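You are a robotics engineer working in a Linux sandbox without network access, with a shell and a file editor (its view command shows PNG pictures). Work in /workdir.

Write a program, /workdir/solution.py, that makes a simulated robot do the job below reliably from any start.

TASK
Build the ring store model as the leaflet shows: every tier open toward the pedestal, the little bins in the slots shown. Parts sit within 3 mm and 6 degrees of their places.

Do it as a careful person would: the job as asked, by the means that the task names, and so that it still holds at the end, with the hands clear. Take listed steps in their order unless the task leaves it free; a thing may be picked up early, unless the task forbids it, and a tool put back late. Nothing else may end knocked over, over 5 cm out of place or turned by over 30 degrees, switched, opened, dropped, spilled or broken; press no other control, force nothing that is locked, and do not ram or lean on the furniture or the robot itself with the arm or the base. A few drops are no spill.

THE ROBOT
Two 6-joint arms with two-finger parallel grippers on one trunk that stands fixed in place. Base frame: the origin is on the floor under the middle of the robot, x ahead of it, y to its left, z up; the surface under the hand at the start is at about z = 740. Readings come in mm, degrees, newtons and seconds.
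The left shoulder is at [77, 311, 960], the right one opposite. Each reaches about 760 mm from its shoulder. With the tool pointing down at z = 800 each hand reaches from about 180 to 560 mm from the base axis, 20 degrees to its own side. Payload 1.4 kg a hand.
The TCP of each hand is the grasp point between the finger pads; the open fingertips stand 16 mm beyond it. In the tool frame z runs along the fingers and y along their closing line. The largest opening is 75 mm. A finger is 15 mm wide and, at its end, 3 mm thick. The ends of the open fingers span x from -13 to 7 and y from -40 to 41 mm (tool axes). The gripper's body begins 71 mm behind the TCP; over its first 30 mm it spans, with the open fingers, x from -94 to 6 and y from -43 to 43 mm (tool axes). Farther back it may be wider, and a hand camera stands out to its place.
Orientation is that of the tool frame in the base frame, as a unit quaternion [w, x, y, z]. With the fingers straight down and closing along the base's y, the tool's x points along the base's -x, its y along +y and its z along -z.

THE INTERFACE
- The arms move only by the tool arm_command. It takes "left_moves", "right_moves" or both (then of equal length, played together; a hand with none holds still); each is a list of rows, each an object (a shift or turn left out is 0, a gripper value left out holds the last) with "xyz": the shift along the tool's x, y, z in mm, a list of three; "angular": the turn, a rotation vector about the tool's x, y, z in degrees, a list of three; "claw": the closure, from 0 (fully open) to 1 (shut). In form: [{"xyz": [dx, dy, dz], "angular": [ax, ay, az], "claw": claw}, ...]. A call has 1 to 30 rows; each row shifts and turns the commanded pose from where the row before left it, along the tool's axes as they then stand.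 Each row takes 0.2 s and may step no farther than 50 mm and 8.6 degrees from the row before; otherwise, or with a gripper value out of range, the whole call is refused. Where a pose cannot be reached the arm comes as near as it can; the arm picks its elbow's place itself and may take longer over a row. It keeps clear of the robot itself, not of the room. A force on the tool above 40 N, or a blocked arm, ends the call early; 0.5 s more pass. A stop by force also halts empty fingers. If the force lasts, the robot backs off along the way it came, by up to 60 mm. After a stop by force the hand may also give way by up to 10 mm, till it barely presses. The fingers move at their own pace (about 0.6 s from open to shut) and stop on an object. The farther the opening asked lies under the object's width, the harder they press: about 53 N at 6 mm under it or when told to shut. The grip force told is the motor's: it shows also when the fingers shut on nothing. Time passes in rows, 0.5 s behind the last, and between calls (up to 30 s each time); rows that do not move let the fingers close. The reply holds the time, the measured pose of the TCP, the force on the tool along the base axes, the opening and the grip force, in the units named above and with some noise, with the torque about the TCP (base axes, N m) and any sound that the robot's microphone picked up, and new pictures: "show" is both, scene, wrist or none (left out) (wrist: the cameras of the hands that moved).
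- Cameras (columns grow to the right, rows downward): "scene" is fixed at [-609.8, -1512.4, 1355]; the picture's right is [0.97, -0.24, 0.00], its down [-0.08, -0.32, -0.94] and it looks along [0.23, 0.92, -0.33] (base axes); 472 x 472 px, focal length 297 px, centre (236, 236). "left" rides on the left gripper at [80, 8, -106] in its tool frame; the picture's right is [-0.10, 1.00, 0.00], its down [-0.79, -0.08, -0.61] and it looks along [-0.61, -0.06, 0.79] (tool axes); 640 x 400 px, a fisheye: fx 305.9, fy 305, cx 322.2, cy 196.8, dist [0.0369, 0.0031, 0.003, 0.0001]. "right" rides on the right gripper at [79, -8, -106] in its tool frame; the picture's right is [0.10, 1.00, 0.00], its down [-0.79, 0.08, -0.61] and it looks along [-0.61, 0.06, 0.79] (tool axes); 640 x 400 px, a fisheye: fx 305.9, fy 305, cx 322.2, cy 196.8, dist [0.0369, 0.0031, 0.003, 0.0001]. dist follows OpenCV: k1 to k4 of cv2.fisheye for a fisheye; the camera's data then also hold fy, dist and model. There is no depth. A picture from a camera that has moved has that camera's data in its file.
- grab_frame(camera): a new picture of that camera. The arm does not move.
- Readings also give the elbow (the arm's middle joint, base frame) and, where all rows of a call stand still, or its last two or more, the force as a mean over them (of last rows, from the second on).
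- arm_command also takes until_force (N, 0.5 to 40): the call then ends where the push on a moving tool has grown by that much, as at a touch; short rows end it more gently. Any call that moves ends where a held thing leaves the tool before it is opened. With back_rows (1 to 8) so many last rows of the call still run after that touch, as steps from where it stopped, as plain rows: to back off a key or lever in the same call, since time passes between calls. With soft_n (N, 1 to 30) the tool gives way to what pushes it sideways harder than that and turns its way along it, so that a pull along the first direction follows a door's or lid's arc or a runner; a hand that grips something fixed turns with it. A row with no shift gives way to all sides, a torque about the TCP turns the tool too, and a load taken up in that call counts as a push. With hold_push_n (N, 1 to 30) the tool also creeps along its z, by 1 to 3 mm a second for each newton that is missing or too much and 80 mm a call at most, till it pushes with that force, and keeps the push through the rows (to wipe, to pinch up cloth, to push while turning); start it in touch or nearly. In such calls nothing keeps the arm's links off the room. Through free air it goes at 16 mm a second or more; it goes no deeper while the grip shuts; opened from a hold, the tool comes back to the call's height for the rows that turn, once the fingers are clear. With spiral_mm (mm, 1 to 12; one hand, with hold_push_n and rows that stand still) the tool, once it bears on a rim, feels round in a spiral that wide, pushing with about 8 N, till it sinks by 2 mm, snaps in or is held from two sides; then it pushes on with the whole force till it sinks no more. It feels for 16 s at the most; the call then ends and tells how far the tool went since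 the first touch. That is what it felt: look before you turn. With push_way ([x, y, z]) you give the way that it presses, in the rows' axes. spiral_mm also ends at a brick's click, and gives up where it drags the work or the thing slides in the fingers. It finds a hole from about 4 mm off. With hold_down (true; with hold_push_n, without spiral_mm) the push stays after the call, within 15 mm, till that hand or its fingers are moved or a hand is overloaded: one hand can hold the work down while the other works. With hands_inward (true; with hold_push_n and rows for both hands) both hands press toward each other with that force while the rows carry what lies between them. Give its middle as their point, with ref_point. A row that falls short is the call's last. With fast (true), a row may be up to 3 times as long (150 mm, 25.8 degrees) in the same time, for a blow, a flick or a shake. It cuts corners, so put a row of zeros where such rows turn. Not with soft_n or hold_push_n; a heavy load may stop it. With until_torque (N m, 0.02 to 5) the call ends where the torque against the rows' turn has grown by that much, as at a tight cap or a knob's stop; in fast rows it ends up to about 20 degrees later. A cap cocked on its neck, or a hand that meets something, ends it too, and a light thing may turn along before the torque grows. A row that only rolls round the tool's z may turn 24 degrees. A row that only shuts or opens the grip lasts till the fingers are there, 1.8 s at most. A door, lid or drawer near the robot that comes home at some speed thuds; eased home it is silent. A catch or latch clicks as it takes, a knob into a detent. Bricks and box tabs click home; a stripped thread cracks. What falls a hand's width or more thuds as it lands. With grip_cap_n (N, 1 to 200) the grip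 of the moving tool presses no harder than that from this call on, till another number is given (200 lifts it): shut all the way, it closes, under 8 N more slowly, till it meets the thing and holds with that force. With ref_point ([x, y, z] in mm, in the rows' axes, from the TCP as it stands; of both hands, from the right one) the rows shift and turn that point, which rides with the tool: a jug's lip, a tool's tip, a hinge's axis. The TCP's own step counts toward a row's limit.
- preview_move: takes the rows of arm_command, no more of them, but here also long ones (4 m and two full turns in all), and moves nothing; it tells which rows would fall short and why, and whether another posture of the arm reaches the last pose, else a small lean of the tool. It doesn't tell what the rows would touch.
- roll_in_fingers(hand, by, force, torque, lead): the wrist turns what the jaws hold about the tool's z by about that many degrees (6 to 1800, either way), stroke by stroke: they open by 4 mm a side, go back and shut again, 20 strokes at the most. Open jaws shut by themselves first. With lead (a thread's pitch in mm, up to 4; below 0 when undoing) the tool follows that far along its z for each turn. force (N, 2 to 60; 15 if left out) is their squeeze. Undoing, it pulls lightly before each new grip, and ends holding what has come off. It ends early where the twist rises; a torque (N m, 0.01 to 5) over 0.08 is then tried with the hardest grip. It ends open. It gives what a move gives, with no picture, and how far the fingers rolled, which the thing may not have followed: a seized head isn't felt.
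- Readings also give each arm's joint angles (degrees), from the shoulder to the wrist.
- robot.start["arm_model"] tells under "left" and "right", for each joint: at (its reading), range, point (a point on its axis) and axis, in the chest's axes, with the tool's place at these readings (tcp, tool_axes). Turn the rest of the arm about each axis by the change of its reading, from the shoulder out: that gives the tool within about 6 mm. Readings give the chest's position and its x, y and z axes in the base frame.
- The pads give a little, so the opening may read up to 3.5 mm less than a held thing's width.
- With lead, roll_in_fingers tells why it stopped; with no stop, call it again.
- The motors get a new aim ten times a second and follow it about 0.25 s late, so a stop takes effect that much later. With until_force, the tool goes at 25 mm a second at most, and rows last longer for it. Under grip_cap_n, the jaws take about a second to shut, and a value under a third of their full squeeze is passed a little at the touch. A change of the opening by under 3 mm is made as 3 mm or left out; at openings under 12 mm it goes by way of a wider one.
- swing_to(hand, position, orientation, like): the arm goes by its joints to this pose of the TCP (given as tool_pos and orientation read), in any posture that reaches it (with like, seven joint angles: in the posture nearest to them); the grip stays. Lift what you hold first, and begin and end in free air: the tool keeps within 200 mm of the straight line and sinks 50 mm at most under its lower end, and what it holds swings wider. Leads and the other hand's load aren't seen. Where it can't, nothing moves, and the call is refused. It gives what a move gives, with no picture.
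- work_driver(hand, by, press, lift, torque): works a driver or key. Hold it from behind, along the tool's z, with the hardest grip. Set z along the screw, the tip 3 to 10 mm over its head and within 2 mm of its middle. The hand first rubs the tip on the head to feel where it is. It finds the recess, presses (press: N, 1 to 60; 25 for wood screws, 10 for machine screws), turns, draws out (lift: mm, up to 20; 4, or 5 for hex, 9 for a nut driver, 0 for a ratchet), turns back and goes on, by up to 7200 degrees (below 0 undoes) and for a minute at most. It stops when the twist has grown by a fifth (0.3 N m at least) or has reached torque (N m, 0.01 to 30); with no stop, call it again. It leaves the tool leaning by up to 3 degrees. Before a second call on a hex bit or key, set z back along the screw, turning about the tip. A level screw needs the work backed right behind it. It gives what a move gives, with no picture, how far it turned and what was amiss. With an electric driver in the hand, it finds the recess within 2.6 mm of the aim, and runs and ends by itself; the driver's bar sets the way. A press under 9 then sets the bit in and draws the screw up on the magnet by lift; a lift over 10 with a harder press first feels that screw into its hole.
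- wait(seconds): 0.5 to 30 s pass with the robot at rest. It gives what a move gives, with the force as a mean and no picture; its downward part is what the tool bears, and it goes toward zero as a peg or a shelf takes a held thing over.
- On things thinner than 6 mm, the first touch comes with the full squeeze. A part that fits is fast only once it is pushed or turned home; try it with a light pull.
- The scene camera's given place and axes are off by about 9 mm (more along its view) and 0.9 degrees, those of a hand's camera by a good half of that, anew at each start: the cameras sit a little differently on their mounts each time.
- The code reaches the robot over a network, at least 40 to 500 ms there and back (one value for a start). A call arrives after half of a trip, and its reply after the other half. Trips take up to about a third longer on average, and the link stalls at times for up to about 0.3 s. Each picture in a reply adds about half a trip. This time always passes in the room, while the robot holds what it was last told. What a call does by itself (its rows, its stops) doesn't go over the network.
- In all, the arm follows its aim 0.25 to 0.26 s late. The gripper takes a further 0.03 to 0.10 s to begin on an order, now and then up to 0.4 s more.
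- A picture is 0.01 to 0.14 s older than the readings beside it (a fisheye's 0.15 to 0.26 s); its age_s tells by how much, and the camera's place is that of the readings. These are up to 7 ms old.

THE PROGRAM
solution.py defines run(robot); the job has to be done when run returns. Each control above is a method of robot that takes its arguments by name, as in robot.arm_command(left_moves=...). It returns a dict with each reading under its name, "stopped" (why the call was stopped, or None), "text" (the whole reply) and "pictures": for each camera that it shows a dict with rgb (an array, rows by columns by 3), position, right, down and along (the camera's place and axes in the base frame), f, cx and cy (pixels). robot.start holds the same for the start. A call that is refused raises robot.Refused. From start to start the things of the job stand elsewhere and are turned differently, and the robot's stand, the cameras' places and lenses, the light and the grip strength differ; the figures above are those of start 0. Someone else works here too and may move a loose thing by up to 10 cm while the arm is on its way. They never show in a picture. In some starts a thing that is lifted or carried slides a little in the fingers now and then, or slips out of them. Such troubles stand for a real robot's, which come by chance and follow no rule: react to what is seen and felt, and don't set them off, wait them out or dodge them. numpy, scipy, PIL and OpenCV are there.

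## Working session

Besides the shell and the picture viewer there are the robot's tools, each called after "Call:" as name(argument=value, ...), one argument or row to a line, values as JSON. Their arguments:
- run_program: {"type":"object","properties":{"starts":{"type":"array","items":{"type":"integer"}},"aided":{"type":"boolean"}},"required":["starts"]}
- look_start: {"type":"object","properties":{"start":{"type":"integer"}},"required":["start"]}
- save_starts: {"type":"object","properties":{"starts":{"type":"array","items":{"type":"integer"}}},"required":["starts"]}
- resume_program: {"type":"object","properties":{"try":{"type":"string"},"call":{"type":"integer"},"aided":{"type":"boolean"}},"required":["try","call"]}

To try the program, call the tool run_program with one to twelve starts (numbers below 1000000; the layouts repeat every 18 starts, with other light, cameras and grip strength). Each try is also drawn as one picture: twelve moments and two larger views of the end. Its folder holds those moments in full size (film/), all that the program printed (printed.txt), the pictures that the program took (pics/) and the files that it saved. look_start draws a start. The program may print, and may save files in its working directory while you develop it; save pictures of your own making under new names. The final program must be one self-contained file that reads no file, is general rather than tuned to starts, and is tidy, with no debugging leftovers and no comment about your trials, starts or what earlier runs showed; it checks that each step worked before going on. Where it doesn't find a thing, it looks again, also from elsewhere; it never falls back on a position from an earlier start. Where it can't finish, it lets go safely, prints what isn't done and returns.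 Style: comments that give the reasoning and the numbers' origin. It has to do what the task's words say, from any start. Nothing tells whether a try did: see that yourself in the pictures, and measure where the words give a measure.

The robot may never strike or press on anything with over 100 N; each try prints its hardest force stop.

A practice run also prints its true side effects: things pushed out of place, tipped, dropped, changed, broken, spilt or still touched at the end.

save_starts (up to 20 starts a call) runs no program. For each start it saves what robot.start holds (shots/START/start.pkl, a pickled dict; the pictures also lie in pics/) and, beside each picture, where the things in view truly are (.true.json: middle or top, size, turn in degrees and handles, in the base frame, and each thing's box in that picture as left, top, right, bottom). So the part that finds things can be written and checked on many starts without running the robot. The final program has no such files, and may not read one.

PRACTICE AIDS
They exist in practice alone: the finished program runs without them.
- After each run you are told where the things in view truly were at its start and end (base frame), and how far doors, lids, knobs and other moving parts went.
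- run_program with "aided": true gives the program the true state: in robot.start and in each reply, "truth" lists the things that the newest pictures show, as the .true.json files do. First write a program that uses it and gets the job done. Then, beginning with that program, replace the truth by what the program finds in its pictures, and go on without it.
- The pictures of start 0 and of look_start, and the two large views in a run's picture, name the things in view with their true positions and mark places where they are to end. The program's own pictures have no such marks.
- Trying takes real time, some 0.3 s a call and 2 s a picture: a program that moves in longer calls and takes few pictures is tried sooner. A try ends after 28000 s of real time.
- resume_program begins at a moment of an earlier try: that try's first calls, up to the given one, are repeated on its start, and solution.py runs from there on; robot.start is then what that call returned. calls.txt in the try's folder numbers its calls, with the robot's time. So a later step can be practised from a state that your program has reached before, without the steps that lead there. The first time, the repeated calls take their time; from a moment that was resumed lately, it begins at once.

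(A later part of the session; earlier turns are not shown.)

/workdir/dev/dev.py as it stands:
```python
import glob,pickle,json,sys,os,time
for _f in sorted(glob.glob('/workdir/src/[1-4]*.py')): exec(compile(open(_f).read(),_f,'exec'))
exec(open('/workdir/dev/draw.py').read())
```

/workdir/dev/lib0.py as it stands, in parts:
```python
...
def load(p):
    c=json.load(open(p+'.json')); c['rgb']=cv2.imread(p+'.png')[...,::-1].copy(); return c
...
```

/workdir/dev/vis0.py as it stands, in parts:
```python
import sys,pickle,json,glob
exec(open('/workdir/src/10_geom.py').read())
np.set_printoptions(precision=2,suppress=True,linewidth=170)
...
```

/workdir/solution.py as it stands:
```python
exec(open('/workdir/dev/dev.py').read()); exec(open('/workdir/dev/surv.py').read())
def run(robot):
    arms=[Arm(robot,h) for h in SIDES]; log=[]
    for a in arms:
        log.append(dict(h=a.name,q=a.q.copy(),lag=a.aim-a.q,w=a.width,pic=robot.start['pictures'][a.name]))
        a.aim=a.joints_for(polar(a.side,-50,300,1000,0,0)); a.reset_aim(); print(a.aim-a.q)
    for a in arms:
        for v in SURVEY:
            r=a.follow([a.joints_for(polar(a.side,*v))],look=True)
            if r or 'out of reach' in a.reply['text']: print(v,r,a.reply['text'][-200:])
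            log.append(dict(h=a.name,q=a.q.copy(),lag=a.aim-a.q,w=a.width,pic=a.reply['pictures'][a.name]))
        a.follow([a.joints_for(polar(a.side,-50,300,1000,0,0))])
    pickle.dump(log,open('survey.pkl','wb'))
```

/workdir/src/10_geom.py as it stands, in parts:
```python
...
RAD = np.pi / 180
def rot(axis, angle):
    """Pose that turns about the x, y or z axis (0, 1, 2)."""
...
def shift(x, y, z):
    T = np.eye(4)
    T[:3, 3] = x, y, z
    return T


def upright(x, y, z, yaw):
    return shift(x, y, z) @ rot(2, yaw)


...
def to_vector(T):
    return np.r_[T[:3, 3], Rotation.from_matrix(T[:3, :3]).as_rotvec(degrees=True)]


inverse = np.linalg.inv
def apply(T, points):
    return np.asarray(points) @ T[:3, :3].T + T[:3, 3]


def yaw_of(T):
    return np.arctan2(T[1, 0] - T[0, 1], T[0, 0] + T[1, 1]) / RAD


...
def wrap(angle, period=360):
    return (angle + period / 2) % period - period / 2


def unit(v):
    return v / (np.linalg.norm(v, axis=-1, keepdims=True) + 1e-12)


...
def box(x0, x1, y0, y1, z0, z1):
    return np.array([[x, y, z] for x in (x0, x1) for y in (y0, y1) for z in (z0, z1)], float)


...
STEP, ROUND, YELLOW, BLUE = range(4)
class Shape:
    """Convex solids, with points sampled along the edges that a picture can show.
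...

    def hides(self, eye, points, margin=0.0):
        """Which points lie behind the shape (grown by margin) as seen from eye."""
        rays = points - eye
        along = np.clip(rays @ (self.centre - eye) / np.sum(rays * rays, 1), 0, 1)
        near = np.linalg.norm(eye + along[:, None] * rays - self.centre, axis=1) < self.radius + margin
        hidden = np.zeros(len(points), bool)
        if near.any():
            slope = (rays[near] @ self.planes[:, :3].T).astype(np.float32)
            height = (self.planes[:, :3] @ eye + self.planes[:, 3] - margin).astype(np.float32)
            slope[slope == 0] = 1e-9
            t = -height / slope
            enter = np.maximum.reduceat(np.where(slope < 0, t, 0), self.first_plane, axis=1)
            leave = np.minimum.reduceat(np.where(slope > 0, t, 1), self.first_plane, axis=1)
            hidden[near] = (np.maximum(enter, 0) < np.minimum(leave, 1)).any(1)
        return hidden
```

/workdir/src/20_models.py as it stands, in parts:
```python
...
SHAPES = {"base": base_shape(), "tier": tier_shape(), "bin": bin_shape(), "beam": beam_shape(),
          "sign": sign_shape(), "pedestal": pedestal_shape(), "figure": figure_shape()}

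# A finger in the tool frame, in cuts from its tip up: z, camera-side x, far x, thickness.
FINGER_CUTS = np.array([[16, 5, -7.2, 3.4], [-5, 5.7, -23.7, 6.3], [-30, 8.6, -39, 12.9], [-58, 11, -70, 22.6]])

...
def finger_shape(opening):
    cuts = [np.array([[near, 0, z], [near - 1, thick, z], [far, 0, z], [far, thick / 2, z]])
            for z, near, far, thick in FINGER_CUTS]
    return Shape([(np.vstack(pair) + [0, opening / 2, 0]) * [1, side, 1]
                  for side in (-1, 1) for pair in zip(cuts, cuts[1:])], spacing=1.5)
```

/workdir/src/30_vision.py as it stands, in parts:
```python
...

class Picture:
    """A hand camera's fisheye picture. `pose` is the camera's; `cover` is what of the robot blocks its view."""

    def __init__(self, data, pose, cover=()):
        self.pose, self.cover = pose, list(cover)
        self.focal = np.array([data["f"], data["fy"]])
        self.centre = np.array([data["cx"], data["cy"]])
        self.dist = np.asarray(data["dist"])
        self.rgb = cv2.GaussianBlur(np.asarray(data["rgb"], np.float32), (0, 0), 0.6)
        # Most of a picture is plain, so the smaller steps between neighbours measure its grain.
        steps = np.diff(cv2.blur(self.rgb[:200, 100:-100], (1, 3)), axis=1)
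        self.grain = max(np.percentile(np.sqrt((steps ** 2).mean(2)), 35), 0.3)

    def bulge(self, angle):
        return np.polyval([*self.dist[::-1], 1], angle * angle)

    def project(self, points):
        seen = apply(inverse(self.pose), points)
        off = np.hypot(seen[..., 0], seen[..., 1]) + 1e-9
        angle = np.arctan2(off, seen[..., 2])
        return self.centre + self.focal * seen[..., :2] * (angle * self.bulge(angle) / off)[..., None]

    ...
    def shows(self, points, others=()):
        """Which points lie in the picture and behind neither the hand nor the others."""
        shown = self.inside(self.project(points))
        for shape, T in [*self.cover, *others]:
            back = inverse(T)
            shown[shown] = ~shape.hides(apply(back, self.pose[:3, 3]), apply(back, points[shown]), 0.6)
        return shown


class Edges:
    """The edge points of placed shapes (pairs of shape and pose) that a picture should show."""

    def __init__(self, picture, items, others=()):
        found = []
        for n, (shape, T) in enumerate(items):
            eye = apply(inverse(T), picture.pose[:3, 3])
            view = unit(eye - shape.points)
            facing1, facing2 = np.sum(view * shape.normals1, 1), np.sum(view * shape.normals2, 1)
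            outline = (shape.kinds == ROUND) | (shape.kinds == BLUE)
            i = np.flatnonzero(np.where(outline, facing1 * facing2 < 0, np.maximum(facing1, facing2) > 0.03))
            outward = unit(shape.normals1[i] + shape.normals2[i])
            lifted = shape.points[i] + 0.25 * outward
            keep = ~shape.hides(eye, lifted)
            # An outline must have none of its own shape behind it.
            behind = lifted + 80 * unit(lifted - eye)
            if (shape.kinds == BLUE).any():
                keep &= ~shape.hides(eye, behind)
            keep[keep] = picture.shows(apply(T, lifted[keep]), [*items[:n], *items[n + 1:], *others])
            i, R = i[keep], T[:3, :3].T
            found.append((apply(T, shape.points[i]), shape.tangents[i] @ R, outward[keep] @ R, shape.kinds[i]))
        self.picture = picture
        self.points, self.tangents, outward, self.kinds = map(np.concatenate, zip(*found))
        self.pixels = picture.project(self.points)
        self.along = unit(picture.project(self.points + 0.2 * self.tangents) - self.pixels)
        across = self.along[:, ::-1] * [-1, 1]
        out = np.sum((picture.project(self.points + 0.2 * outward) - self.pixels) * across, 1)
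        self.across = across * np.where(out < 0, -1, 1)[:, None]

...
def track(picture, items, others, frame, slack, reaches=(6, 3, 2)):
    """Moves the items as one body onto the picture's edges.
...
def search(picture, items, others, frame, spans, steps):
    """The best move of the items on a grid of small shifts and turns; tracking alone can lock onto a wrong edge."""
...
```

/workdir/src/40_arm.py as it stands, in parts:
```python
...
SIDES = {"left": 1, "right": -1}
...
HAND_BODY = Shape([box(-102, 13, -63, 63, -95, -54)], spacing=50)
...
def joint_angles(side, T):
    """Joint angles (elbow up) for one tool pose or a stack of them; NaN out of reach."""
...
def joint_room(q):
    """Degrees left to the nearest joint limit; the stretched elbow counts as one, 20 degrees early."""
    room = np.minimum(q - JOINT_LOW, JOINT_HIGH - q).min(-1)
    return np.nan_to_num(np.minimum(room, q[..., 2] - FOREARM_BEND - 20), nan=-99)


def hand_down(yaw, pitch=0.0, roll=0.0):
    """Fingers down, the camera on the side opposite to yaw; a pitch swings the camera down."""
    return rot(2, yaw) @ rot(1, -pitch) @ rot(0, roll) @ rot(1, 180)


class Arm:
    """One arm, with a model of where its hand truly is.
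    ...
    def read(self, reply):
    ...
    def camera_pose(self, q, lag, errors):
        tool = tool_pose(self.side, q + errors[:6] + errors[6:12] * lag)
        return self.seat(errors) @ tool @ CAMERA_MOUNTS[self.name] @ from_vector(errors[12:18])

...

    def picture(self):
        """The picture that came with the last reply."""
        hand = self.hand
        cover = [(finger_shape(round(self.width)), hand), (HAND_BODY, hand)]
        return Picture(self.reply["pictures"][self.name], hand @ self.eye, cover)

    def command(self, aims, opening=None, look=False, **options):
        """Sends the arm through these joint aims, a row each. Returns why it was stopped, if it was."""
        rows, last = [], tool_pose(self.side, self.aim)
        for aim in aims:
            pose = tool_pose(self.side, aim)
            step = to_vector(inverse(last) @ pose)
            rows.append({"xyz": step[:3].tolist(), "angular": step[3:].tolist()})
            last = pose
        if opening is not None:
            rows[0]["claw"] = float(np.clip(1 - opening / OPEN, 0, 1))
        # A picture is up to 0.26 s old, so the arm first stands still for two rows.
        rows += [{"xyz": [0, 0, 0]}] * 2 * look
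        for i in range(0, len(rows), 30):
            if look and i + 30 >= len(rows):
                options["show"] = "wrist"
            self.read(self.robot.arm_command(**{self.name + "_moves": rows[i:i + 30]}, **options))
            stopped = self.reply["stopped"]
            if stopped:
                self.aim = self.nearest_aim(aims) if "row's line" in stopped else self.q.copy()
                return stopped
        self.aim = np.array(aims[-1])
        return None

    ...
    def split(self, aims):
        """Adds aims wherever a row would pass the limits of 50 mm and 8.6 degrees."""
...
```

View /workdir/pics/a.png

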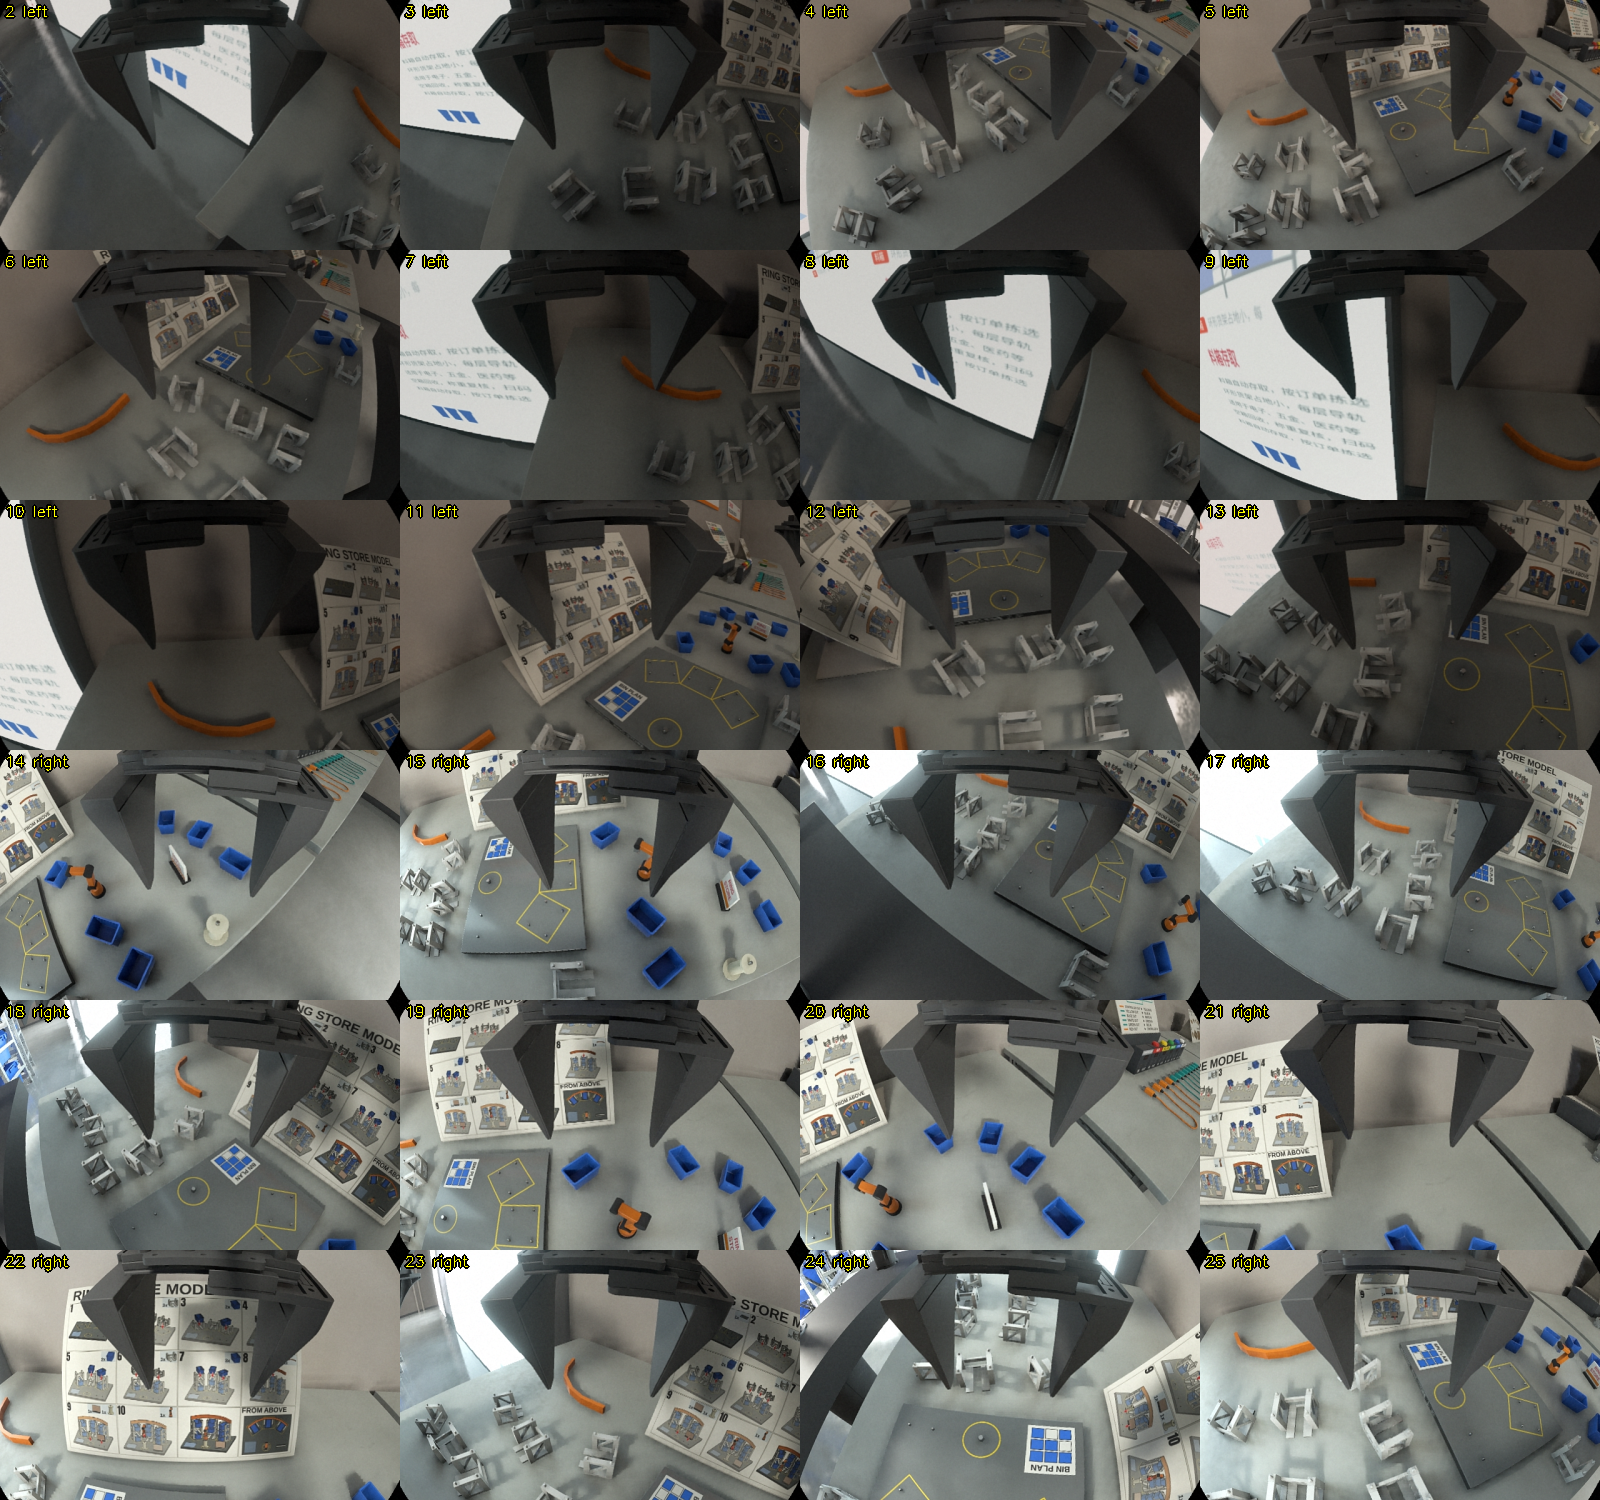

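```bash
cd /workdir && cat > dev/surv.py <<'E'
# turn towards the middle, radius, height, pitch, twist
SURVEY=[(-50,300,930,0,35),(0,240,930,0,0),(50,280,930,0,-10),(62,400,930,5,-40),(48,450,900,5,-70),(38,480,940,15,0),(30,440,900,0,65),
        (15,390,940,5,20),(0,500,950,20,10),(-22,420,940,8,40)]
def polar(side,turn,radius,z,pitch,twist):
    return shift(60,300*side,z)@rot(2,-side*turn)@shift(radius,0,0)@hand_down(-side*twist,pitch)
E
python - <<'E'
exec(open('/workdir/dev/dev.py').read()); exec(open('/workdir/dev/surv.py').read())
for v in SURVEY:
    T=polar(1,*v); q=joint_angles(1,T); print(v,T[:3,3],(T@CAMERA_MOUNTS['left'])[:3,3],q,joint_room(q))
E
sed -i 's/; print(a.aim-a.q)//' solution.py
```

```text
(-50, 300, 930, 0, 35) [252.84 529.81 930.  ] [ 174.07  517.04 1036.06] [-45.71  15.09  98.86  66.06  90.   -30.71] 21.944732285812094
(0, 240, 930, 0, 0) [300. 300. 930.] [ 220.61  308.05 1036.06] [ -0.     3.78 112.14  64.08  90.    -0.  ] 23.91901002542788
(50, 280, 930, 0, -10) [239.98  85.51 930.  ] [ 184.34  142.71 1036.06] [ 48.65  12.19 102.48  65.33  90.     8.65] 22.672494011238626
(62, 400, 930, 5, -40) [247.79 -53.18 930.  ] [ 168.9   -12.63 1028.74] [59.44 33.48 71.85 70.7  93.04 37.34] 17.297482862785216
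(48, 450, 900, 5, -70) [361.11 -34.42 900.  ] [276.19 -60.04 998.74] [44.57 44.82 59.81 73.38 94.59 66.49] 14.620255704741396
(38, 480, 940, 15, 0) [438.25   4.48 940.  ] [ 361.14   74.94 1021.9 ] [38.   46.52 47.69 70.79 90.   -0.  ] 13.932529202522602
(30, 440, 900, 0, 65) [441.05  80.   900.  ] [ 455.99  158.39 1006.06] [ 34.97  45.45  59.43  75.12  90.   -60.03] 12.875562287123728
(15, 390, 940, 5, 20) [436.71 199.06 940.  ] [ 368.97  256.32 1038.74] [ 16.38  31.86  72.13  71.28  88.41 -18.56] 16.724019405755698
(0, 500, 950, 20, 10) [560. 300. 950.] [ 452.21  327.18 1022.51] [-0.32 46.86 45.37 68.08 86.49 -9.71] 11.606279098878105
(-22, 420, 940, 8, 40) [449.42 457.33 940.  ] [ 363.1   493.85 1033.98] [-20.27  36.15  65.07  72.49  85.05 -38.  ] 15.51454753292019
```

Call:
run_program(
  starts=[0,4,9,10,11,12,13,17],
)

```text
start 0: the program ran to its end; ended at 71 s after 24 calls; force stops 0; side effects: none; picture: runs/020_start0/film.png
truly, at the start (base frame, mm): model base middle [478.0, 46.0, 751.0], turned -88.0 degrees; rack tier middle [290.0, 257.0, 762.0], turned -37.0 degrees; rack tier middle [384.0, 250.0, 762.0], turned 79.0 degrees; rack tier middle [295.0, 474.0, 762.0], turned 49.0 degrees; model bin middle [372.0, -393.0, 755.0], turned 97.0 degrees; model bin middle [334.0, -502.0, 755.0], turned 62.0 degrees; rack tier middle [294.0, 128.0, 762.0], turned -18.0 degrees; rack tier middle [465.0, 392.0, 762.0], turned -52.0 degrees; rack tier middle [331.0, 359.0, 762.0], turned 65.0 degrees; model bin middle [296.0, -402.0, 755.0], turned 144.0 degrees; model bin middle [420.0, -152.0, 755.0], turned -94.0 degrees; rack tier middle [482.0, 266.0, 762.0], turned 157.0 degrees; rack tier middle [683.0, 404.0, 762.0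], turned 115.0 degrees; rack tier middle [414.0, 516.0, 762.0], turned 163.0 degrees; model bin middle [310.0, -110.0, 755.0], turned 70.0 degrees; model bin middle [513.0, -181.0, 755.0], turned -66.0 degrees
truly, at the end (base frame, mm): model base middle [478.0, 46.0, 751.0], turned -88.0 degrees; rack tier middle [290.0, 257.0, 762.0], turned -37.0 degrees; rack tier middle [384.0, 250.0, 762.0], turned 79.0 degrees; rack tier middle [295.0, 474.0, 762.0], turned 49.0 degrees; model bin middle [372.0, -393.0, 755.0], turned 97.0 degrees; model bin middle [334.0, -502.0, 755.0], turned 62.0 degrees; rack tier middle [294.0, 128.0, 762.0], turned -18.0 degrees; rack tier middle [465.0, 392.0, 762.0], turned -52.0 degrees; rack tier middle [331.0, 359.0, 762.0], turned 65.0 degrees; model bin middle [296.0, -402.0, 755.0], turned 144.0 degrees; model bin middle [420.0, -152.0, 755.0], turned -94.0 degrees; rack tier middle [482.0, 266.0, 762.0], turned 157.0 degrees; rack tier middle [683.0, 404.0, 762.0], turned 115.0 degrees; rack tier middle [414.0, 516.0, 762.0], turned 163.0 degrees; model bin middle [310.0, -110.0, 755.0], turned 70.0 degrees; model bin middle [513.0, -181.0, 755.0], turned -66.0 degrees

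start 4: the program ran to its end; ended at 68 s after 24 calls; force stops 0; side effects: none; picture: runs/020_start4/film.png
truly, at the start (base frame, mm): model base middle [441.0, -156.0, 751.0], turned -94.0 degrees; rack tier middle [231.0, -78.0, 762.0], turned 35.0 degrees; rack tier middle [242.0, 159.0, 762.0], turned -133.0 degrees; rack tier middle [228.0, 55.0, 762.0], turned 129.0 degrees; model bin middle [190.0, -680.0, 755.0], turned 5.0 degrees; model bin middle [285.0, -472.0, 755.0], turned 140.0 degrees; rack tier middle [362.0, 54.0, 762.0], turned -80.0 degrees; rack tier middle [247.0, 267.0, 762.0], turned 53.0 degrees; rack tier middle [344.0, 264.0, 762.0], turned 103.0 degrees; model bin middle [253.0, -565.0, 755.0], turned 130.0 degrees; model bin middle [371.0, -539.0, 755.0], turned -22.0 degrees; rack tier middle [348.0, 170.0, 762.0], turned -146.0 degrees; rack tier middle [429.0, 137.0, 762.0], turned -87.0 degrees; rack tier middle [656.0, 127.0, 762.0], turned -47.0 degrees; model bin middle [386.0, -368.0, 755.0], turned -46.0 degrees; model bin middle [463.0, -397.0, 755.0], turned 93.0 degrees
truly, at the end (base frame, mm): model base middle [441.0, -156.0, 751.0], turned -94.0 degrees; rack tier middle [231.0, -78.0, 762.0], turned 35.0 degrees; rack tier middle [242.0, 159.0, 762.0], turned -133.0 degrees; rack tier middle [228.0, 55.0, 762.0], turned 129.0 degrees; model bin middle [190.0, -680.0, 755.0], turned 5.0 degrees; model bin middle [285.0, -472.0, 755.0], turned 140.0 degrees; rack tier middle [362.0, 54.0, 762.0], turned -80.0 degrees; rack tier middle [247.0, 267.0, 762.0], turned 53.0 degrees; rack tier middle [344.0, 264.0, 762.0], turned 103.0 degrees; model bin middle [253.0, -565.0, 755.0],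 turned 130.0 degrees; model bin middle [371.0, -539.0, 755.0], turned -22.0 degrees; rack tier middle [348.0, 170.0, 762.0], turned -146.0 degrees; rack tier middle [429.0, 137.0, 762.0], turned -87.0 degrees; rack tier middle [656.0, 127.0, 762.0], turned -47.0 degrees; model bin middle [386.0, -368.0, 755.0], turned -46.0 degrees; model bin middle [463.0, -397.0, 755.0], turned 93.0 degrees

start 9: the program ran to its end; ended at 69 s after 24 calls; force stops 0; side effects: none; picture: runs/020_start9/film.png
truly, at the start (base frame, mm): model base middle [512.0, -7.0, 751.0], turned 92.0 degrees; rack tier middle [275.0, 193.0, 762.0], turned 10.0 degrees; rack tier middle [285.0, 289.0, 762.0], turned -96.0 degrees; rack tier middle [384.0, 431.0, 762.0], turned -86.0 degrees; model bin middle [555.0, -212.0, 755.0], turned -44.0 degrees; model bin middle [384.0, -199.0, 755.0], turned 152.0 degrees; rack tier middle [317.0, 71.0, 762.0], turned 30.0 degrees; rack tier middle [387.0, 340.0, 762.0], turned 128.0 degrees; rack tier middle [276.0, 375.0, 762.0], turned -170.0 degrees; model bin middle [468.0, -502.0, 755.0], turned 78.0 degrees; model bin middle [336.0, -367.0, 755.0], turned -165.0 degrees; rack tier middle [448.0, 201.0, 762.0], turned -76.0 degrees; rack tier middle [482.0, 321.0, 762.0], turned -90.0 degrees; rack tier middle [475.0, 434.0, 762.0], turned 101.0 degrees; model bin middle [343.0, -90.0, 755.0], turned 26.0 degrees; model bin middle [661.0, -448.0, 755.0], turned 17.0 degrees
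truly, at the end (base frame, mm): model base middle [512.0, -7.0, 751.0], turned 92.0 degrees; rack tier middle [275.0, 193.0, 762.0], turned 10.0 degrees; rack tier middle [285.0, 289.0, 762.0], turned -96.0 degrees; rack tier middle [384.0, 431.0, 762.0], turned -86.0 degrees; model bin middle [555.0, -212.0, 755.0], turned -44.0 degrees; model bin middle [384.0, -199.0, 755.0], turned 152.0 degrees; rack tier middle [317.0, 71.0, 762.0], turned 30.0 degrees; rack tier middle [387.0, 340.0, 762.0], turned 128.0 degrees; rack tier middle [276.0, 375.0, 762.0], turned -170.0 degrees; model bin middle [468.0, -502.0, 755.0], turned 78.0 degrees; model bin middle [336.0, -367.0, 755.0], turned -165.0 degrees; rack tier middle [448.0, 201.0, 762.0], turned -76.0 degrees; rack tier middle [482.0, 321.0, 762.0], turned -90.0 degrees; rack tier middle [475.0, 434.0, 762.0], turned 101.0 degrees; model bin middle [343.0, -90.0, 755.0], turned 26.0 degrees; model bin middle [661.0, -448.0, 755.0], turned 17.0 degrees

start 10: the program ran to its end; ended at 71 s after 24 calls; force stops 0; side effects: none; picture: runs/020_start10/film.png
truly, at the start (base frame, mm): model base middle [495.0, 10.0, 751.0], turned 175.0 degrees; rack tier middle [532.0, 324.0, 762.0], turned -15.0 degrees; rack tier middle [329.0, 381.0, 762.0], turned -157.0 degrees; rack tier middle [449.0, 425.0, 762.0], turned 12.0 degrees; model bin middle [398.0, -280.0, 755.0], turned 57.0 degrees; model bin middle [401.0, -476.0, 755.0], turned -78.0 degrees; rack tier middle [631.0, 220.0, 762.0], turned 144.0 degrees; rack tier middle [322.0, 531.0, 762.0], turned -79.0 degrees; rack tier middle [432.0, 535.0, 762.0], turned 179.0 degrees; model bin middle [322.0, -155.0, 755.0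], turned 85.0 degrees; model bin middle [399.0, -383.0, 755.0], turned -133.0 degrees; rack tier middle [489.0, 206.0, 762.0], turned 160.0 degrees; rack tier middle [394.0, 272.0, 762.0], turned 158.0 degrees; rack tier middle [536.0, 409.0, 762.0], turned -91.0 degrees; model bin middle [607.0, -373.0, 755.0], turned -170.0 degrees; model bin middle [432.0, -179.0, 755.0], turned 57.0 degrees
truly, at the end (base frame, mm): model base middle [495.0, 10.0, 751.0], turned 175.0 degrees; rack tier middle [532.0, 324.0, 762.0], turned -15.0 degrees; rack tier middle [329.0, 381.0, 762.0], turned -157.0 degrees; rack tier middle [449.0, 425.0, 762.0], turned 12.0 degrees; model bin middle [398.0, -280.0, 755.0], turned 57.0 degrees; model bin middle [401.0, -476.0, 755.0], turned -78.0 degrees; rack tier middle [631.0, 220.0, 762.0], turned 144.0 degrees; rack tier middle [322.0, 531.0, 762.0], turned -79.0 degrees; rack tier middle [432.0, 535.0, 762.0], turned 179.0 degrees; model bin middle [322.0, -155.0, 755.0], turned 85.0 degrees; model bin middle [399.0, -383.0, 755.0], turned -133.0 degrees; rack tier middle [489.0, 206.0, 762.0], turned 160.0 degrees; rack tier middle [394.0, 272.0, 762.0], turned 158.0 degrees; rack tier middle [536.0, 409.0, 762.0], turned -91.0 degrees; model bin middle [607.0, -373.0, 755.0], turned -170.0 degrees; model bin middle [432.0, -179.0, 755.0], turned 57.0 degrees

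start 11: the program ran to its end; ended at 73 s after 24 calls; force stops 0; side effects: none; picture: runs/020_start11/film.png
truly, at the start (base frame, mm): model base middle [485.0, -112.0, 751.0], turned 80.0 degrees; rack tier middle [406.0, 95.0, 762.0], turned -96.0 degrees; rack tier middle [374.0, 177.0, 762.0], turned -103.0 degrees; rack tier middle [398.0, 262.0, 762.0], turned -102.0 degrees; model bin middle [411.0, -318.0, 755.0], turned -88.0 degrees; model bin middle [474.0, -588.0, 755.0], turned 23.0 degrees; rack tier middle [487.0, 117.0, 762.0], turned -89.0 degrees; rack tier middle [549.0, 261.0, 762.0], turned 97.0 degrees; rack tier middle [610.0, 362.0, 762.0], turned 76.0 degrees; model bin middle [693.0, -270.0, 755.0], turned -37.0 degrees; model bin middle [493.0, -442.0, 755.0], turned 12.0 degrees; rack tier middle [648.0, 98.0, 762.0], turned -78.0 degrees; rack tier middle [565.0, 183.0, 762.0], turned 3.0 degrees; rack tier middle [450.0, 383.0, 762.0], turned 141.0 degrees; model bin middle [665.0, -118.0, 755.0], turned 150.0 degrees; model bin middle [691.0, -402.0, 755.0], turned 108.0 degrees
truly, at the end (base frame, mm): model base middle [485.0, -112.0, 751.0], turned 80.0 degrees; rack tier middle [406.0, 95.0, 762.0], turned -96.0 degrees; rack tier middle [374.0, 177.0, 762.0], turned -103.0 degrees; rack tier middle [398.0, 262.0, 762.0], turned -102.0 degrees; model bin middle [411.0, -318.0, 755.0], turned -88.0 degrees; model bin middle [474.0, -588.0, 755.0], turned 23.0 degrees; rack tier middle [487.0, 117.0, 762.0], turned -89.0 degrees; rack tier middle [549.0, 261.0, 762.0], turned 97.0 degrees; rack tier middle [610.0, 362.0, 762.0], turned 76.0 degrees; model bin middle [693.0, -270.0, 755.0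], turned -37.0 degrees; model bin middle [493.0, -442.0, 755.0], turned 12.0 degrees; rack tier middle [648.0, 98.0, 762.0], turned -78.0 degrees; rack tier middle [565.0, 183.0, 762.0], turned 3.0 degrees; rack tier middle [450.0, 383.0, 762.0], turned 141.0 degrees; model bin middle [665.0, -118.0, 755.0], turned 150.0 degrees; model bin middle [691.0, -402.0, 755.0], turned 108.0 degrees

start 12: the program ran to its end; ended at 70 s after 24 calls; force stops 0; side effects: none; picture: runs/020_start12/film.png
truly, at the start (base frame, mm): model base middle [471.0, -53.0, 751.0], turned -89.0 degrees; rack tier middle [277.0, 136.0, 762.0], turned -35.0 degrees; rack tier middle [280.0, 261.0, 762.0], turned -128.0 degrees; rack tier middle [277.0, 382.0, 762.0], turned -26.0 degrees; model bin middle [318.0, -350.0, 755.0], turned -1.0 degrees; model bin middle [531.0, -517.0, 755.0], turned 39.0 degrees; rack tier middle [392.0, 142.0, 762.0], turned -100.0 degrees; rack tier middle [392.0, 244.0, 762.0], turned -132.0 degrees; rack tier middle [427.0, 334.0, 762.0], turned -81.0 degrees; model bin middle [277.0, -255.0, 755.0], turned 74.0 degrees; model bin middle [421.0, -251.0, 755.0], turned 50.0 degrees; rack tier middle [479.0, 165.0, 762.0], turned -95.0 degrees; rack tier middle [370.0, 457.0, 762.0], turned 12.0 degrees; rack tier middle [735.0, 240.0, 762.0], turned -105.0 degrees; model bin middle [281.0, -15.0, 755.0], turned -93.0 degrees; model bin middle [446.0, -447.0, 755.0], turned -115.0 degrees
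truly, at the end (base frame, mm): model base middle [471.0, -53.0, 751.0], turned -89.0 degrees; rack tier middle [277.0, 136.0, 762.0], turned -35.0 degrees; rack tier middle [280.0, 261.0, 762.0], turned -128.0 degrees; rack tier middle [277.0, 382.0, 762.0], turned -26.0 degrees; model bin middle [318.0, -350.0, 755.0], turned -1.0 degrees; model bin middle [531.0, -517.0, 755.0], turned 39.0 degrees; rack tier middle [392.0, 142.0, 762.0], turned -100.0 degrees; rack tier middle [392.0, 244.0, 762.0], turned -132.0 degrees; rack tier middle [427.0, 334.0, 762.0], turned -81.0 degrees; model bin middle [277.0, -255.0, 755.0], turned 74.0 degrees; model bin middle [421.0, -251.0, 755.0], turned 50.0 degrees; rack tier middle [479.0, 165.0, 762.0], turned -95.0 degrees; rack tier middle [370.0, 457.0, 762.0], turned 12.0 degrees; rack tier middle [735.0, 240.0, 762.0], turned -105.0 degrees; model bin middle [281.0, -15.0, 755.0], turned -93.0 degrees; model bin middle [446.0, -447.0, 755.0], turned -115.0 degrees

start 13: the program ran to its end; ended at 78 s after 24 calls; force stops 0; side effects: none; picture: runs/020_start13/film.png
truly, at the start (base frame, mm): model base middle [395.0, -60.0, 751.0], turned -90.0 degrees; rack tier middle [222.0, -53.0, 762.0], turned 2.0 degrees; rack tier middle [365.0, 288.0, 762.0], turned 173.0 degrees; rack tier middle [362.0, 379.0, 762.0], turned 26.0 degrees; model bin middle [219.0, -121.0, 755.0], turned 104.0 degrees; model bin middle [327.0, -398.0, 755.0], turned -100.0 degrees; rack tier middle [319.0, 140.0, 762.0], turned -72.0 degrees; rack tier middle [216.0, 149.0, 762.0], turned -173.0 degrees; rack tier middle [250.0, 360.0, 762.0], turned -135.0 degrees; model bin middle [358.0, -253.0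, 755.0], turned -24.0 degrees; model bin middle [268.0, -582.0, 755.0], turned 100.0 degrees; rack tier middle [224.0, 43.0, 762.0], turned -63.0 degrees; rack tier middle [428.0, 172.0, 762.0], turned -15.0 degrees; rack tier middle [606.0, 210.0, 762.0], turned -172.0 degrees; model bin middle [249.0, -376.0, 755.0], turned -4.0 degrees; model bin middle [456.0, -436.0, 755.0], turned 75.0 degrees
truly, at the end (base frame, mm): model base middle [395.0, -60.0, 751.0], turned -90.0 degrees; rack tier middle [222.0, -53.0, 762.0], turned 2.0 degrees; rack tier middle [365.0, 288.0, 762.0], turned 173.0 degrees; rack tier middle [362.0, 379.0, 762.0], turned 26.0 degrees; model bin middle [219.0, -121.0, 755.0], turned 104.0 degrees; model bin middle [327.0, -398.0, 755.0], turned -100.0 degrees; rack tier middle [319.0, 140.0, 762.0], turned -72.0 degrees; rack tier middle [216.0, 149.0, 762.0], turned -173.0 degrees; rack tier middle [250.0, 360.0, 762.0], turned -135.0 degrees; model bin middle [358.0, -253.0, 755.0], turned -24.0 degrees; model bin middle [268.0, -582.0, 755.0], turned 100.0 degrees; rack tier middle [224.0, 43.0, 762.0], turned -63.0 degrees; rack tier middle [428.0, 172.0, 762.0], turned -15.0 degrees; rack tier middle [606.0, 210.0, 762.0], turned -172.0 degrees; model bin middle [249.0, -376.0, 755.0], turned -4.0 degrees; model bin middle [456.0, -436.0, 755.0], turned 75.0 degrees

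start 17: the program ran to its end; ended at 68 s after 24 calls; force stops 0; side effects: none; picture: runs/020_start17/film.png
truly, at the start (base frame, mm): model base middle [383.0, 40.0, 751.0], turned 2.0 degrees; rack tier middle [288.0, 213.0, 762.0], turned 115.0 degrees; rack tier middle [292.0, 361.0, 762.0], turned 54.0 degrees; rack tier middle [280.0, 473.0, 762.0], turned 88.0 degrees; model bin middle [366.0, -237.0, 755.0], turned -154.0 degrees; model bin middle [340.0, -449.0, 755.0], turned -136.0 degrees; rack tier middle [481.0, 216.0, 762.0], turned -90.0 degrees; rack tier middle [380.0, 299.0, 762.0], turned -82.0 degrees; rack tier middle [442.0, 420.0, 762.0], turned -84.0 degrees; model bin middle [650.0, -343.0, 755.0], turned 173.0 degrees; model bin middle [421.0, -423.0, 755.0], turned -79.0 degrees; rack tier middle [471.0, 305.0, 762.0], turned -111.0 degrees; rack tier middle [364.0, 530.0, 762.0], turned -164.0 degrees; rack tier middle [633.0, 456.0, 762.0], turned 124.0 degrees; model bin middle [310.0, -307.0, 755.0], turned 87.0 degrees; model bin middle [586.0, -145.0, 755.0], turned 9.0 degrees
truly, at the end (base frame, mm): model base middle [383.0, 40.0, 751.0], turned 2.0 degrees; rack tier middle [288.0, 213.0, 762.0], turned 115.0 degrees; rack tier middle [292.0, 361.0, 762.0], turned 54.0 degrees; rack tier middle [280.0, 473.0, 762.0], turned 88.0 degrees; model bin middle [366.0, -237.0, 755.0], turned -154.0 degrees; model bin middle [340.0, -449.0, 755.0], turned -136.0 degrees; rack tier middle [481.0, 216.0, 762.0], turned -90.0 degrees; rack tier middle [380.0, 299.0, 762.0], turned -82.0 degrees; rack tier middle [442.0, 420.0, 762.0], turned -84.0 degrees; model bin middle [650.0, -343.0, 755.0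], turned 173.0 degrees; model bin middle [421.0, -423.0, 755.0], turned -79.0 degrees; rack tier middle [471.0, 305.0, 762.0], turned -111.0 degrees; rack tier middle [364.0, 530.0, 762.0], turned -164.0 degrees; rack tier middle [633.0, 456.0, 762.0], turned 124.0 degrees; model bin middle [310.0, -307.0, 755.0], turned 87.0 degrees; model bin middle [586.0, -145.0, 755.0], turned 9.0 degrees
```

```bash
cd /workdir && python - <<'E'
s=open('src/10_geom.py').read()
s=s.replace('''    def hides(self, eye''','''    def showing(self, eye):
        """Indices of the edge points that show from eye, and the way out of the shape at each."""
        view = unit(eye - self.points)
        facing1, facing2 = np.sum(view * self.normals1, 1), np.sum(view * self.normals2, 1)
        outline = (self.kinds == ROUND) | (self.kinds == BLUE)
        i = np.flatnonzero(np.where(outline, facing1 * facing2 < 0, np.maximum(facing1, facing2) > 0.03))
        outward = unit(self.normals1[i] + self.normals2[i])
        lifted = self.points[i] + 0.25 * outward
        # A blue outline must not have more blue behind it either.
        keep = ~self.hides(eye, lifted + 80 * (self.kinds[i, None] == BLUE) * unit(lifted - eye))
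        return i[keep], outward[keep]

    def hides(self, eye''')
open('src/10_geom.py','w').write(s)
s=open('src/30_vision.py').read()
a=s.index("            eye = apply(inverse(T), picture.pose[:3, 3])"); b=s.index("            i, R = i[keep]")
s=s[:a]+'''            i, outward = shape.showing(apply(inverse(T), picture.pose[:3, 3]))
            keep = picture.shows(apply(T, shape.points[i] + 0.25 * outward), [*items[:n], *items[n + 1:], *others])
'''+s[b:]
a=s.index("class Picture"); b=s.index("        self.focal =")
s=s[:a]+'''class Picture:
    """A hand camera's fisheye picture, with the arm's state when it was taken."""

    def __init__(self, arm):
        data = arm.reply["pictures"][arm.name]
        self.arm, self.q, self.lag = arm, arm.q, arm.aim - arm.q
        self.pose = arm.camera_pose(self.q, self.lag, arm.errors)
        self.cover = [(shape, inverse(arm.eye)) for shape in (finger_shape(round(arm.width)), HAND_BODY)]
        self.maps = {}
'''+s[b:]
s=s.replace("for shape, T in [*self.cover, *others]:","for shape, T in [*((shape, self.pose @ T) for shape, T in self.cover), *others]:")
s=s.replace('''

class Edges:''','''
    def lines(self, tint, blur):
        """The picture's edges in one tint, as vectors at twice their angle, so that clutter cancels when blurred."""
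        if (tint, blur) not in self.maps:
            light = self.rgb.mean(2) + 10
            if tint == "grey":
                shade, faint = np.log(light), 0.02
            else:
                shade, faint = self.rgb @ np.float32(TINTS[tint]) / light, 0.03
                shade = (shade - np.median(shade) - 0.05).clip(0)
            shade = cv2.GaussianBlur(shade, (0, 0), 0.7)
            down, right = np.gradient(shade)
            noise = self.grain / cv2.blur(light, (9, 9))
            vectors = np.dstack([down * down - right * right, -2 * down * right])
            vectors /= (down * down + right * right + faint ** 2 + noise ** 2)[..., None]
            self.maps[tint, blur] = cv2.GaussianBlur(vectors, (0, 0), blur)
        return self.maps[tint, blur]


class Edges:''')
s=s.replace('''class Picture:''','''# Weights of red, green and blue that bring out each colour and leave grey at zero.
TINTS = {"blue": (-0.5, -0.5, 1), "orange": (1, -0.8, -0.2), "yellow": (-0.7, 1.7, -1)}


class Picture:''')
open('src/30_vision.py','w').write(s)
s=open('src/40_arm.py').read()
a=s.index("    def picture(self):"); b=s.index("    def command(")
s=s[:a]+s[b:]
open('src/40_arm.py','w').write(s)
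E
cat > src/50_find.py <<'E'


# ---------------------------------------------------------------------------
# Finding things on the table
# ---------------------------------------------------------------------------

# For each kind: the tint in which it stands out, the grid (mm) and the turns that are tried.
Looks = namedtuple("Looks", "tint step yaws")
LOOKS = {"base": Looks("yellow", 12, np.arange(0, 360, 6)),
         "leaflet": Looks("grey", 6, np.arange(-15, 15.1, 1.5)),
         "bin": Looks("blue", 5, np.arange(0, 180, 12)),
         "beam": Looks("orange", 10, np.arange(0, 360, 6)),
         "figure": Looks("orange", 5, np.arange(0, 360, 12)),
         "tier": Looks("grey", 4, np.arange(0, 360, 9)),
         "sign": Looks("grey", 4, np.arange(0, 180, 9)),
         "pedestal": Looks("grey", 3, np.zeros(1))}


@lru_cache(maxsize=None)
def outlines(kind, elevation):
    """For views from every 10 degrees round a shape: 90 of the edge points that show."""
    shape, rows = SHAPES[kind], []
    for azimuth in range(0, 360, 10):
        i = shape.showing(shape.centre + (rot(2, azimuth) @ rot(1, -elevation))[:3, 0] * 300)[0]
        if kind == "base":
            i = i[shape.kinds[i] == YELLOW]
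        rows.append(i[np.linspace(0, len(i) - 1, 90).astype(int)] if len(i) else np.zeros(90, int))
    return np.array(rows)


def sweep(picture, kind, spots, yaws):
    """How well the picture's edges fit the kind standing at each spot and turned by each yaw."""
    shape, looks, eye = SHAPES[kind], LOOKS[kind], picture.pose[:3, 3]
    lines = picture.lines(looks.tint, 0.4 * looks.step)
    turns = np.array([rot(2, yaw)[:3, :3].T for yaw in yaws])
    scores = np.zeros((len(spots), len(yaws)))
    # Within a tile of 10 by 10 spots, the picture of each point moves in proportion.
    tiles = np.unique((spots - spots.min(0)) // (10 * looks.step), axis=0, return_inverse=True)[1].ravel()
    for tile in range(tiles.max() + 1):
        middle = spots[tiles == tile].mean(0)
        x, y, z = unit(eye - middle - [0, 0, shape.centre[2]])
        views = outlines(kind, 15 * round(np.arcsin(z) / RAD / 15))
        i = views[np.rint((np.arctan2(y, x) / RAD - yaws) / 10).astype(int) % 36]
        points = shape.points[i] @ turns + middle
        pixels = picture.project(points)
        u, v = np.moveaxis(unit(picture.project(points + shape.tangents[i] @ turns) - pixels), -1, 0)
        expected = np.stack([u * u - v * v, 2 * u * v], -1).reshape(len(yaws), -1).astype(np.float32)
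        slopes = np.stack([picture.project(points + axis) - pixels for axis in np.eye(3)[:2]]).reshape(2, -1)
        where = (spots[tiles == tile] - middle)[:, :2].astype(np.float32) @ slopes.astype(np.float32)
        where += pixels.ravel().astype(np.float32)
        found = cv2.remap(lines, where.reshape(len(where), -1, 2), None, cv2.INTER_NEAREST)
        scores[tiles == tile] = np.einsum("syp,yp->sy", found.reshape(len(where), len(yaws), -1), expected) / 90
    return scores


def grid(low, high, step, z):
    x, y = np.meshgrid(*[np.arange(a, b + 1e-6, step) for a, b in zip(low, high)])
    return np.stack([x.ravel(), y.ravel(), np.full(x.size, z)], 1)
E
sed -i 's/\[1-4\]\*.py/[1-9]*.py/' dev/dev.py
cat >> dev/dev.py <<'E'
class Fake:
    def __init__(s,r): s.start=r
def truth(s):
    th={}
    for f in glob.glob(f'/workdir/shots/{s%18}/pics/*.true.json'):
        for t in json.load(open(f))['things']: th[(t['name'],tuple(t['centre']))]=t
    out=[]
    for t in th.values():
        k=t['name'].split()[1]; T=upright(*t['centre'][:2],TABLE_Z+(PLATE if k=='base' else 0),t['yaw'])
        out.append((k,T@shift(0,5.5,0) if k=='tier' else T))
    return out
def loadsurvey(d):
    L=pickle.load(open(d+'/survey.pkl','rb')); st=pickle.load(open('/workdir/shots/0/start.pkl','rb')); arms={h:Arm(Fake(st),h) for h in SIDES}
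    def pic(e):
        a=arms[e['h']]; a.q=e['q']; a.aim=e['q']+e['lag']; a.width=e['w']; a.reply={'pictures':{e['h']:e['pic']}}; return Picture(a)
    for e in L[:2]:
        p=pic(e); a=p.arm; p.cover=[]; items=[(finger_shape(75),a.hand)]; body=[(Shape([box(-102,16,-70,70,-95,-45)],spacing=50),a.hand)]
        D,s=search(p,items,body,a.hand,(12,10,12,0,0,0),(1.5,1,1.5,1,1,1)); F=track(p,[(finger_shape(75),D@a.hand)],body,a.hand,(3,3,3,.25,.25,.25),(4,3,2))
        a.eye=inverse(F.move@D@a.hand)@p.pose
    return arms,[pic(e) for e in L[2:]]
SURV={int(d.split('start')[1]):d for d in sorted(glob.glob('/workdir/runs/*')) if os.path.exists(d+'/survey.pkl')}
E
cat > /tmp/v.py <<'E'
exec(open('/workdir/dev/dev.py').read())
for s,d in SURV.items():
    arms,P=loadsurvey(d); B=[T for k,T in truth(s) if k=='base'][0]; t=time.time(); out=[]
    for p in P:
        spots=grid((300,-300),(620,220),12,754); sc=sweep(p,'base',spots,LOOKS['base'].yaws); i,j=np.unravel_index(sc.argmax(),sc.shape)
        e=spots[i][:2]-B[:2,3]; ey=wrap(LOOKS['base'].yaws[j]-yaw_of(B)); ok=np.hypot(*e)<70 and abs(ey)<15
        out.append(f"{'' if ok else 'x'}{sc.max()*100:.0f}")
    print(s,' '.join(out),round(time.time()-t,1))
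E
python /tmp/v.py
```

```text
2 x0 x3 x5 13 7 x0 x0 x0 x0 25 12 18 17 x17 19 22 x18 x20 x9 x2 x0 x0 x9 x18 2.0
0 x4 10 7 12 18 17 16 x17 15 12 x4 11 9 14 23 25 17 10 16 10 1.2
10 x2 12 13 13 22 24 14 x14 x16 9 6 11 8 x15 21 22 21 15 19 9 1.3
11 x1 11 14 20 20 23 11 11 10 6 7 19 17 17 18 x12 x19 29 9 17 1.4
12 x1 10 x8 11 15 21 13 7 12 5 6 10 10 12 17 17 25 x19 18 11 1.3
13 x1 9 12 17 21 16 15 13 8 6 x11 13 15 17 x25 x15 21 x20 16 13 1.3
17 6 16 18 23 23 x7 18 x14 x4 12 x0 15 19 24 x21 19 17 19 x2 x4 1.2
4 x0 5 10 14 17 18 12 8 x5 3 14 15 16 15 15 11 20 29 13 22 1.2
9 x2 13 13 15 19 22 31 24 x13 9 3 12 10 13 19 24 30 16 14 10 1.3
```

```bash
cd /workdir && cat >> src/50_find.py <<'E'


def guesses(picture, kind, spots, yaws, count):
    """The best distinct poses of a sweep, with their scores."""
    scores, found = sweep(picture, kind, spots, yaws), []
    step, period = LOOKS[kind].step, SYMMETRY.get(kind, 360)
    for _ in range(count):
        i, j = np.unravel_index(scores.argmax(), scores.shape)
        found.append((scores[i, j], upright(*spots[i], yaws[j])))
        near = np.linalg.norm(spots - spots[i], axis=1) < 4.5 * step
        scores[np.ix_(near, np.abs(wrap(yaws - yaws[j], period)) < 25)] = -1
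    return found


Sighting = namedtuple("Sighting", "picture pose score count information")


def sight(picture, kind, pose, others=(), off=5.0, tilt=0.5):
    """Fits a thing that stands within `off` mm and `tilt` degrees of a pose."""
    shape, middle = SHAPES[kind], shift(*SHAPES[kind].centre)
    turn = 0.01 if kind == "pedestal" else off / shape.radius / RAD
    if tilt < 1:
        spans = np.array([off, off, off / 2, 0, 0, turn])
        pose = search(picture, [(shape, pose)], others, pose @ middle, spans, spans / [4, 4, 1, 1, 1, 2] + [0, 0, 0, 1, 1, 0])[0] @ pose
    reaches = (4, 3, 2) if tilt < 1 else (20, 14, 9, 6, 4, 3, 2)
    fit = track(picture, [(shape, pose)], others, pose @ middle, (off, off, off, tilt, tilt, turn), reaches)
    return Sighting(picture, fit.move @ pose, *fit[1:])
E
python - <<'E'
s=open('/workdir/src/20_models.py').read()
s=s.replace('''
# A finger in''','''SYMMETRY = {"bin": 180, "sign": 180, "pedestal": 1}       # turns that make no difference

# A finger in''')
open('/workdir/src/20_models.py','w').write(s)
E
cat > /tmp/v.py <<'E'
exec(open('/workdir/dev/dev.py').read())
for s,d in SURV.items():
    arms,P=loadsurvey(d); B=[T for k,T in truth(s) if k=='base'][0]; t=time.time(); out=[]
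    for p in P:
        G=guesses(p,'base',grid((300,-300),(620,220),12,754),LOOKS['base'].yaws,3)
        if G[0][0]<0.08: out.append('-'); continue
        S=[sight(p,'base',T,off=20,tilt=4) for sc,T in G]; S.sort(key=lambda x:-x.score); b=S[0]
        v=to_vector(inverse(B)@b.pose); ok=np.hypot(*v[:2])<70 and abs(v[5])<15
        out.append(f"{'' if ok else 'x'}{b.score*100:.0f}/{S[1].score*100:.0f}:{b.count}")
    print(s,' '.join(out),round(time.time()-t,1))
E
python /tmp/v.py
```

```text
2 - - - 78/42:1012 - - - - - 77/53:960 76/46:273 79/55:776 82/62:764 82/47:968 80/46:890 81/51:1068 79/47:634 80/56:741 80/56:423 - - - 81/39:431 79/48:899 3.9
0 - 82/46:918 - 79/50:834 80/47:919 78/48:707 77/53:753 82/47:949 79/58:521 81/52:1025 - 82/51:839 79/44:229 77/39:679 79/40:1011 80/52:914 80/46:591 78/44:724 77/55:621 80/57:1134 4.1
10 - 76/46:784 70/41:387 73/44:724 77/52:819 79/55:877 79/48:953 80/44:903 81/51:653 77/51:1160 - 79/49:687 79/42:575 77/52:907 78/40:895 79/47:807 81/46:1046 76/36:943 76/54:795 79/47:1100 4.3
11 - 80/57:1057 78/50:238 76/56:642 79/45:1063 81/48:1121 79/46:554 81/50:893 79/46:571 - - 79/46:985 74/40:862 73/49:931 70/42:945 79/37:424 78/49:623 78/46:1027 82/35:366 76/40:1117 4.1
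12 - 77/49:1144 - 73/45:880 76/43:1025 76/52:885 81/47:692 - 73/55:604 - - 81/46:801 77/42:583 77/47:838 79/46:935 80/49:745 80/52:787 81/46:928 78/48:671 77/47:1120 3.7
13 - 76/44:1199 79/45:662 78/41:991 77/46:899 75/44:673 79/50:884 76/45:1009 - - 81/49:800 83/52:867 82/41:720 80/45:965 80/51:832 81/51:528 80/48:808 83/50:903 77/60:418 80/47:1082 4.2
17 - 79/37:1165 78/47:971 81/45:987 78/52:834 - 81/45:999 82/42:1032 - 75/54:829 - 80/52:1141 80/54:814 80/44:1078 79/50:757 77/48:660 80/49:853 79/44:1018 - - 3.8
4 - - 77/39:469 76/52:922 78/47:994 80/50:986 76/47:563 78/39:873 - - 79/50:1036 80/39:944 79/46:910 79/48:1060 81/33:972 75/47:371 83/46:579 80/47:886 78/57:381 77/45:1115 4.0
9 - 77/50:1017 71/45:639 73/42:874 73/45:961 79/45:878 77/51:1021 77/46:1076 78/44:548 77/49:1206 - 76/49:755 72/45:489 73/40:766 74/50:829 79/44:856 79/52:898 79/50:1096 79/44:617 79/49:1208 4.3
```

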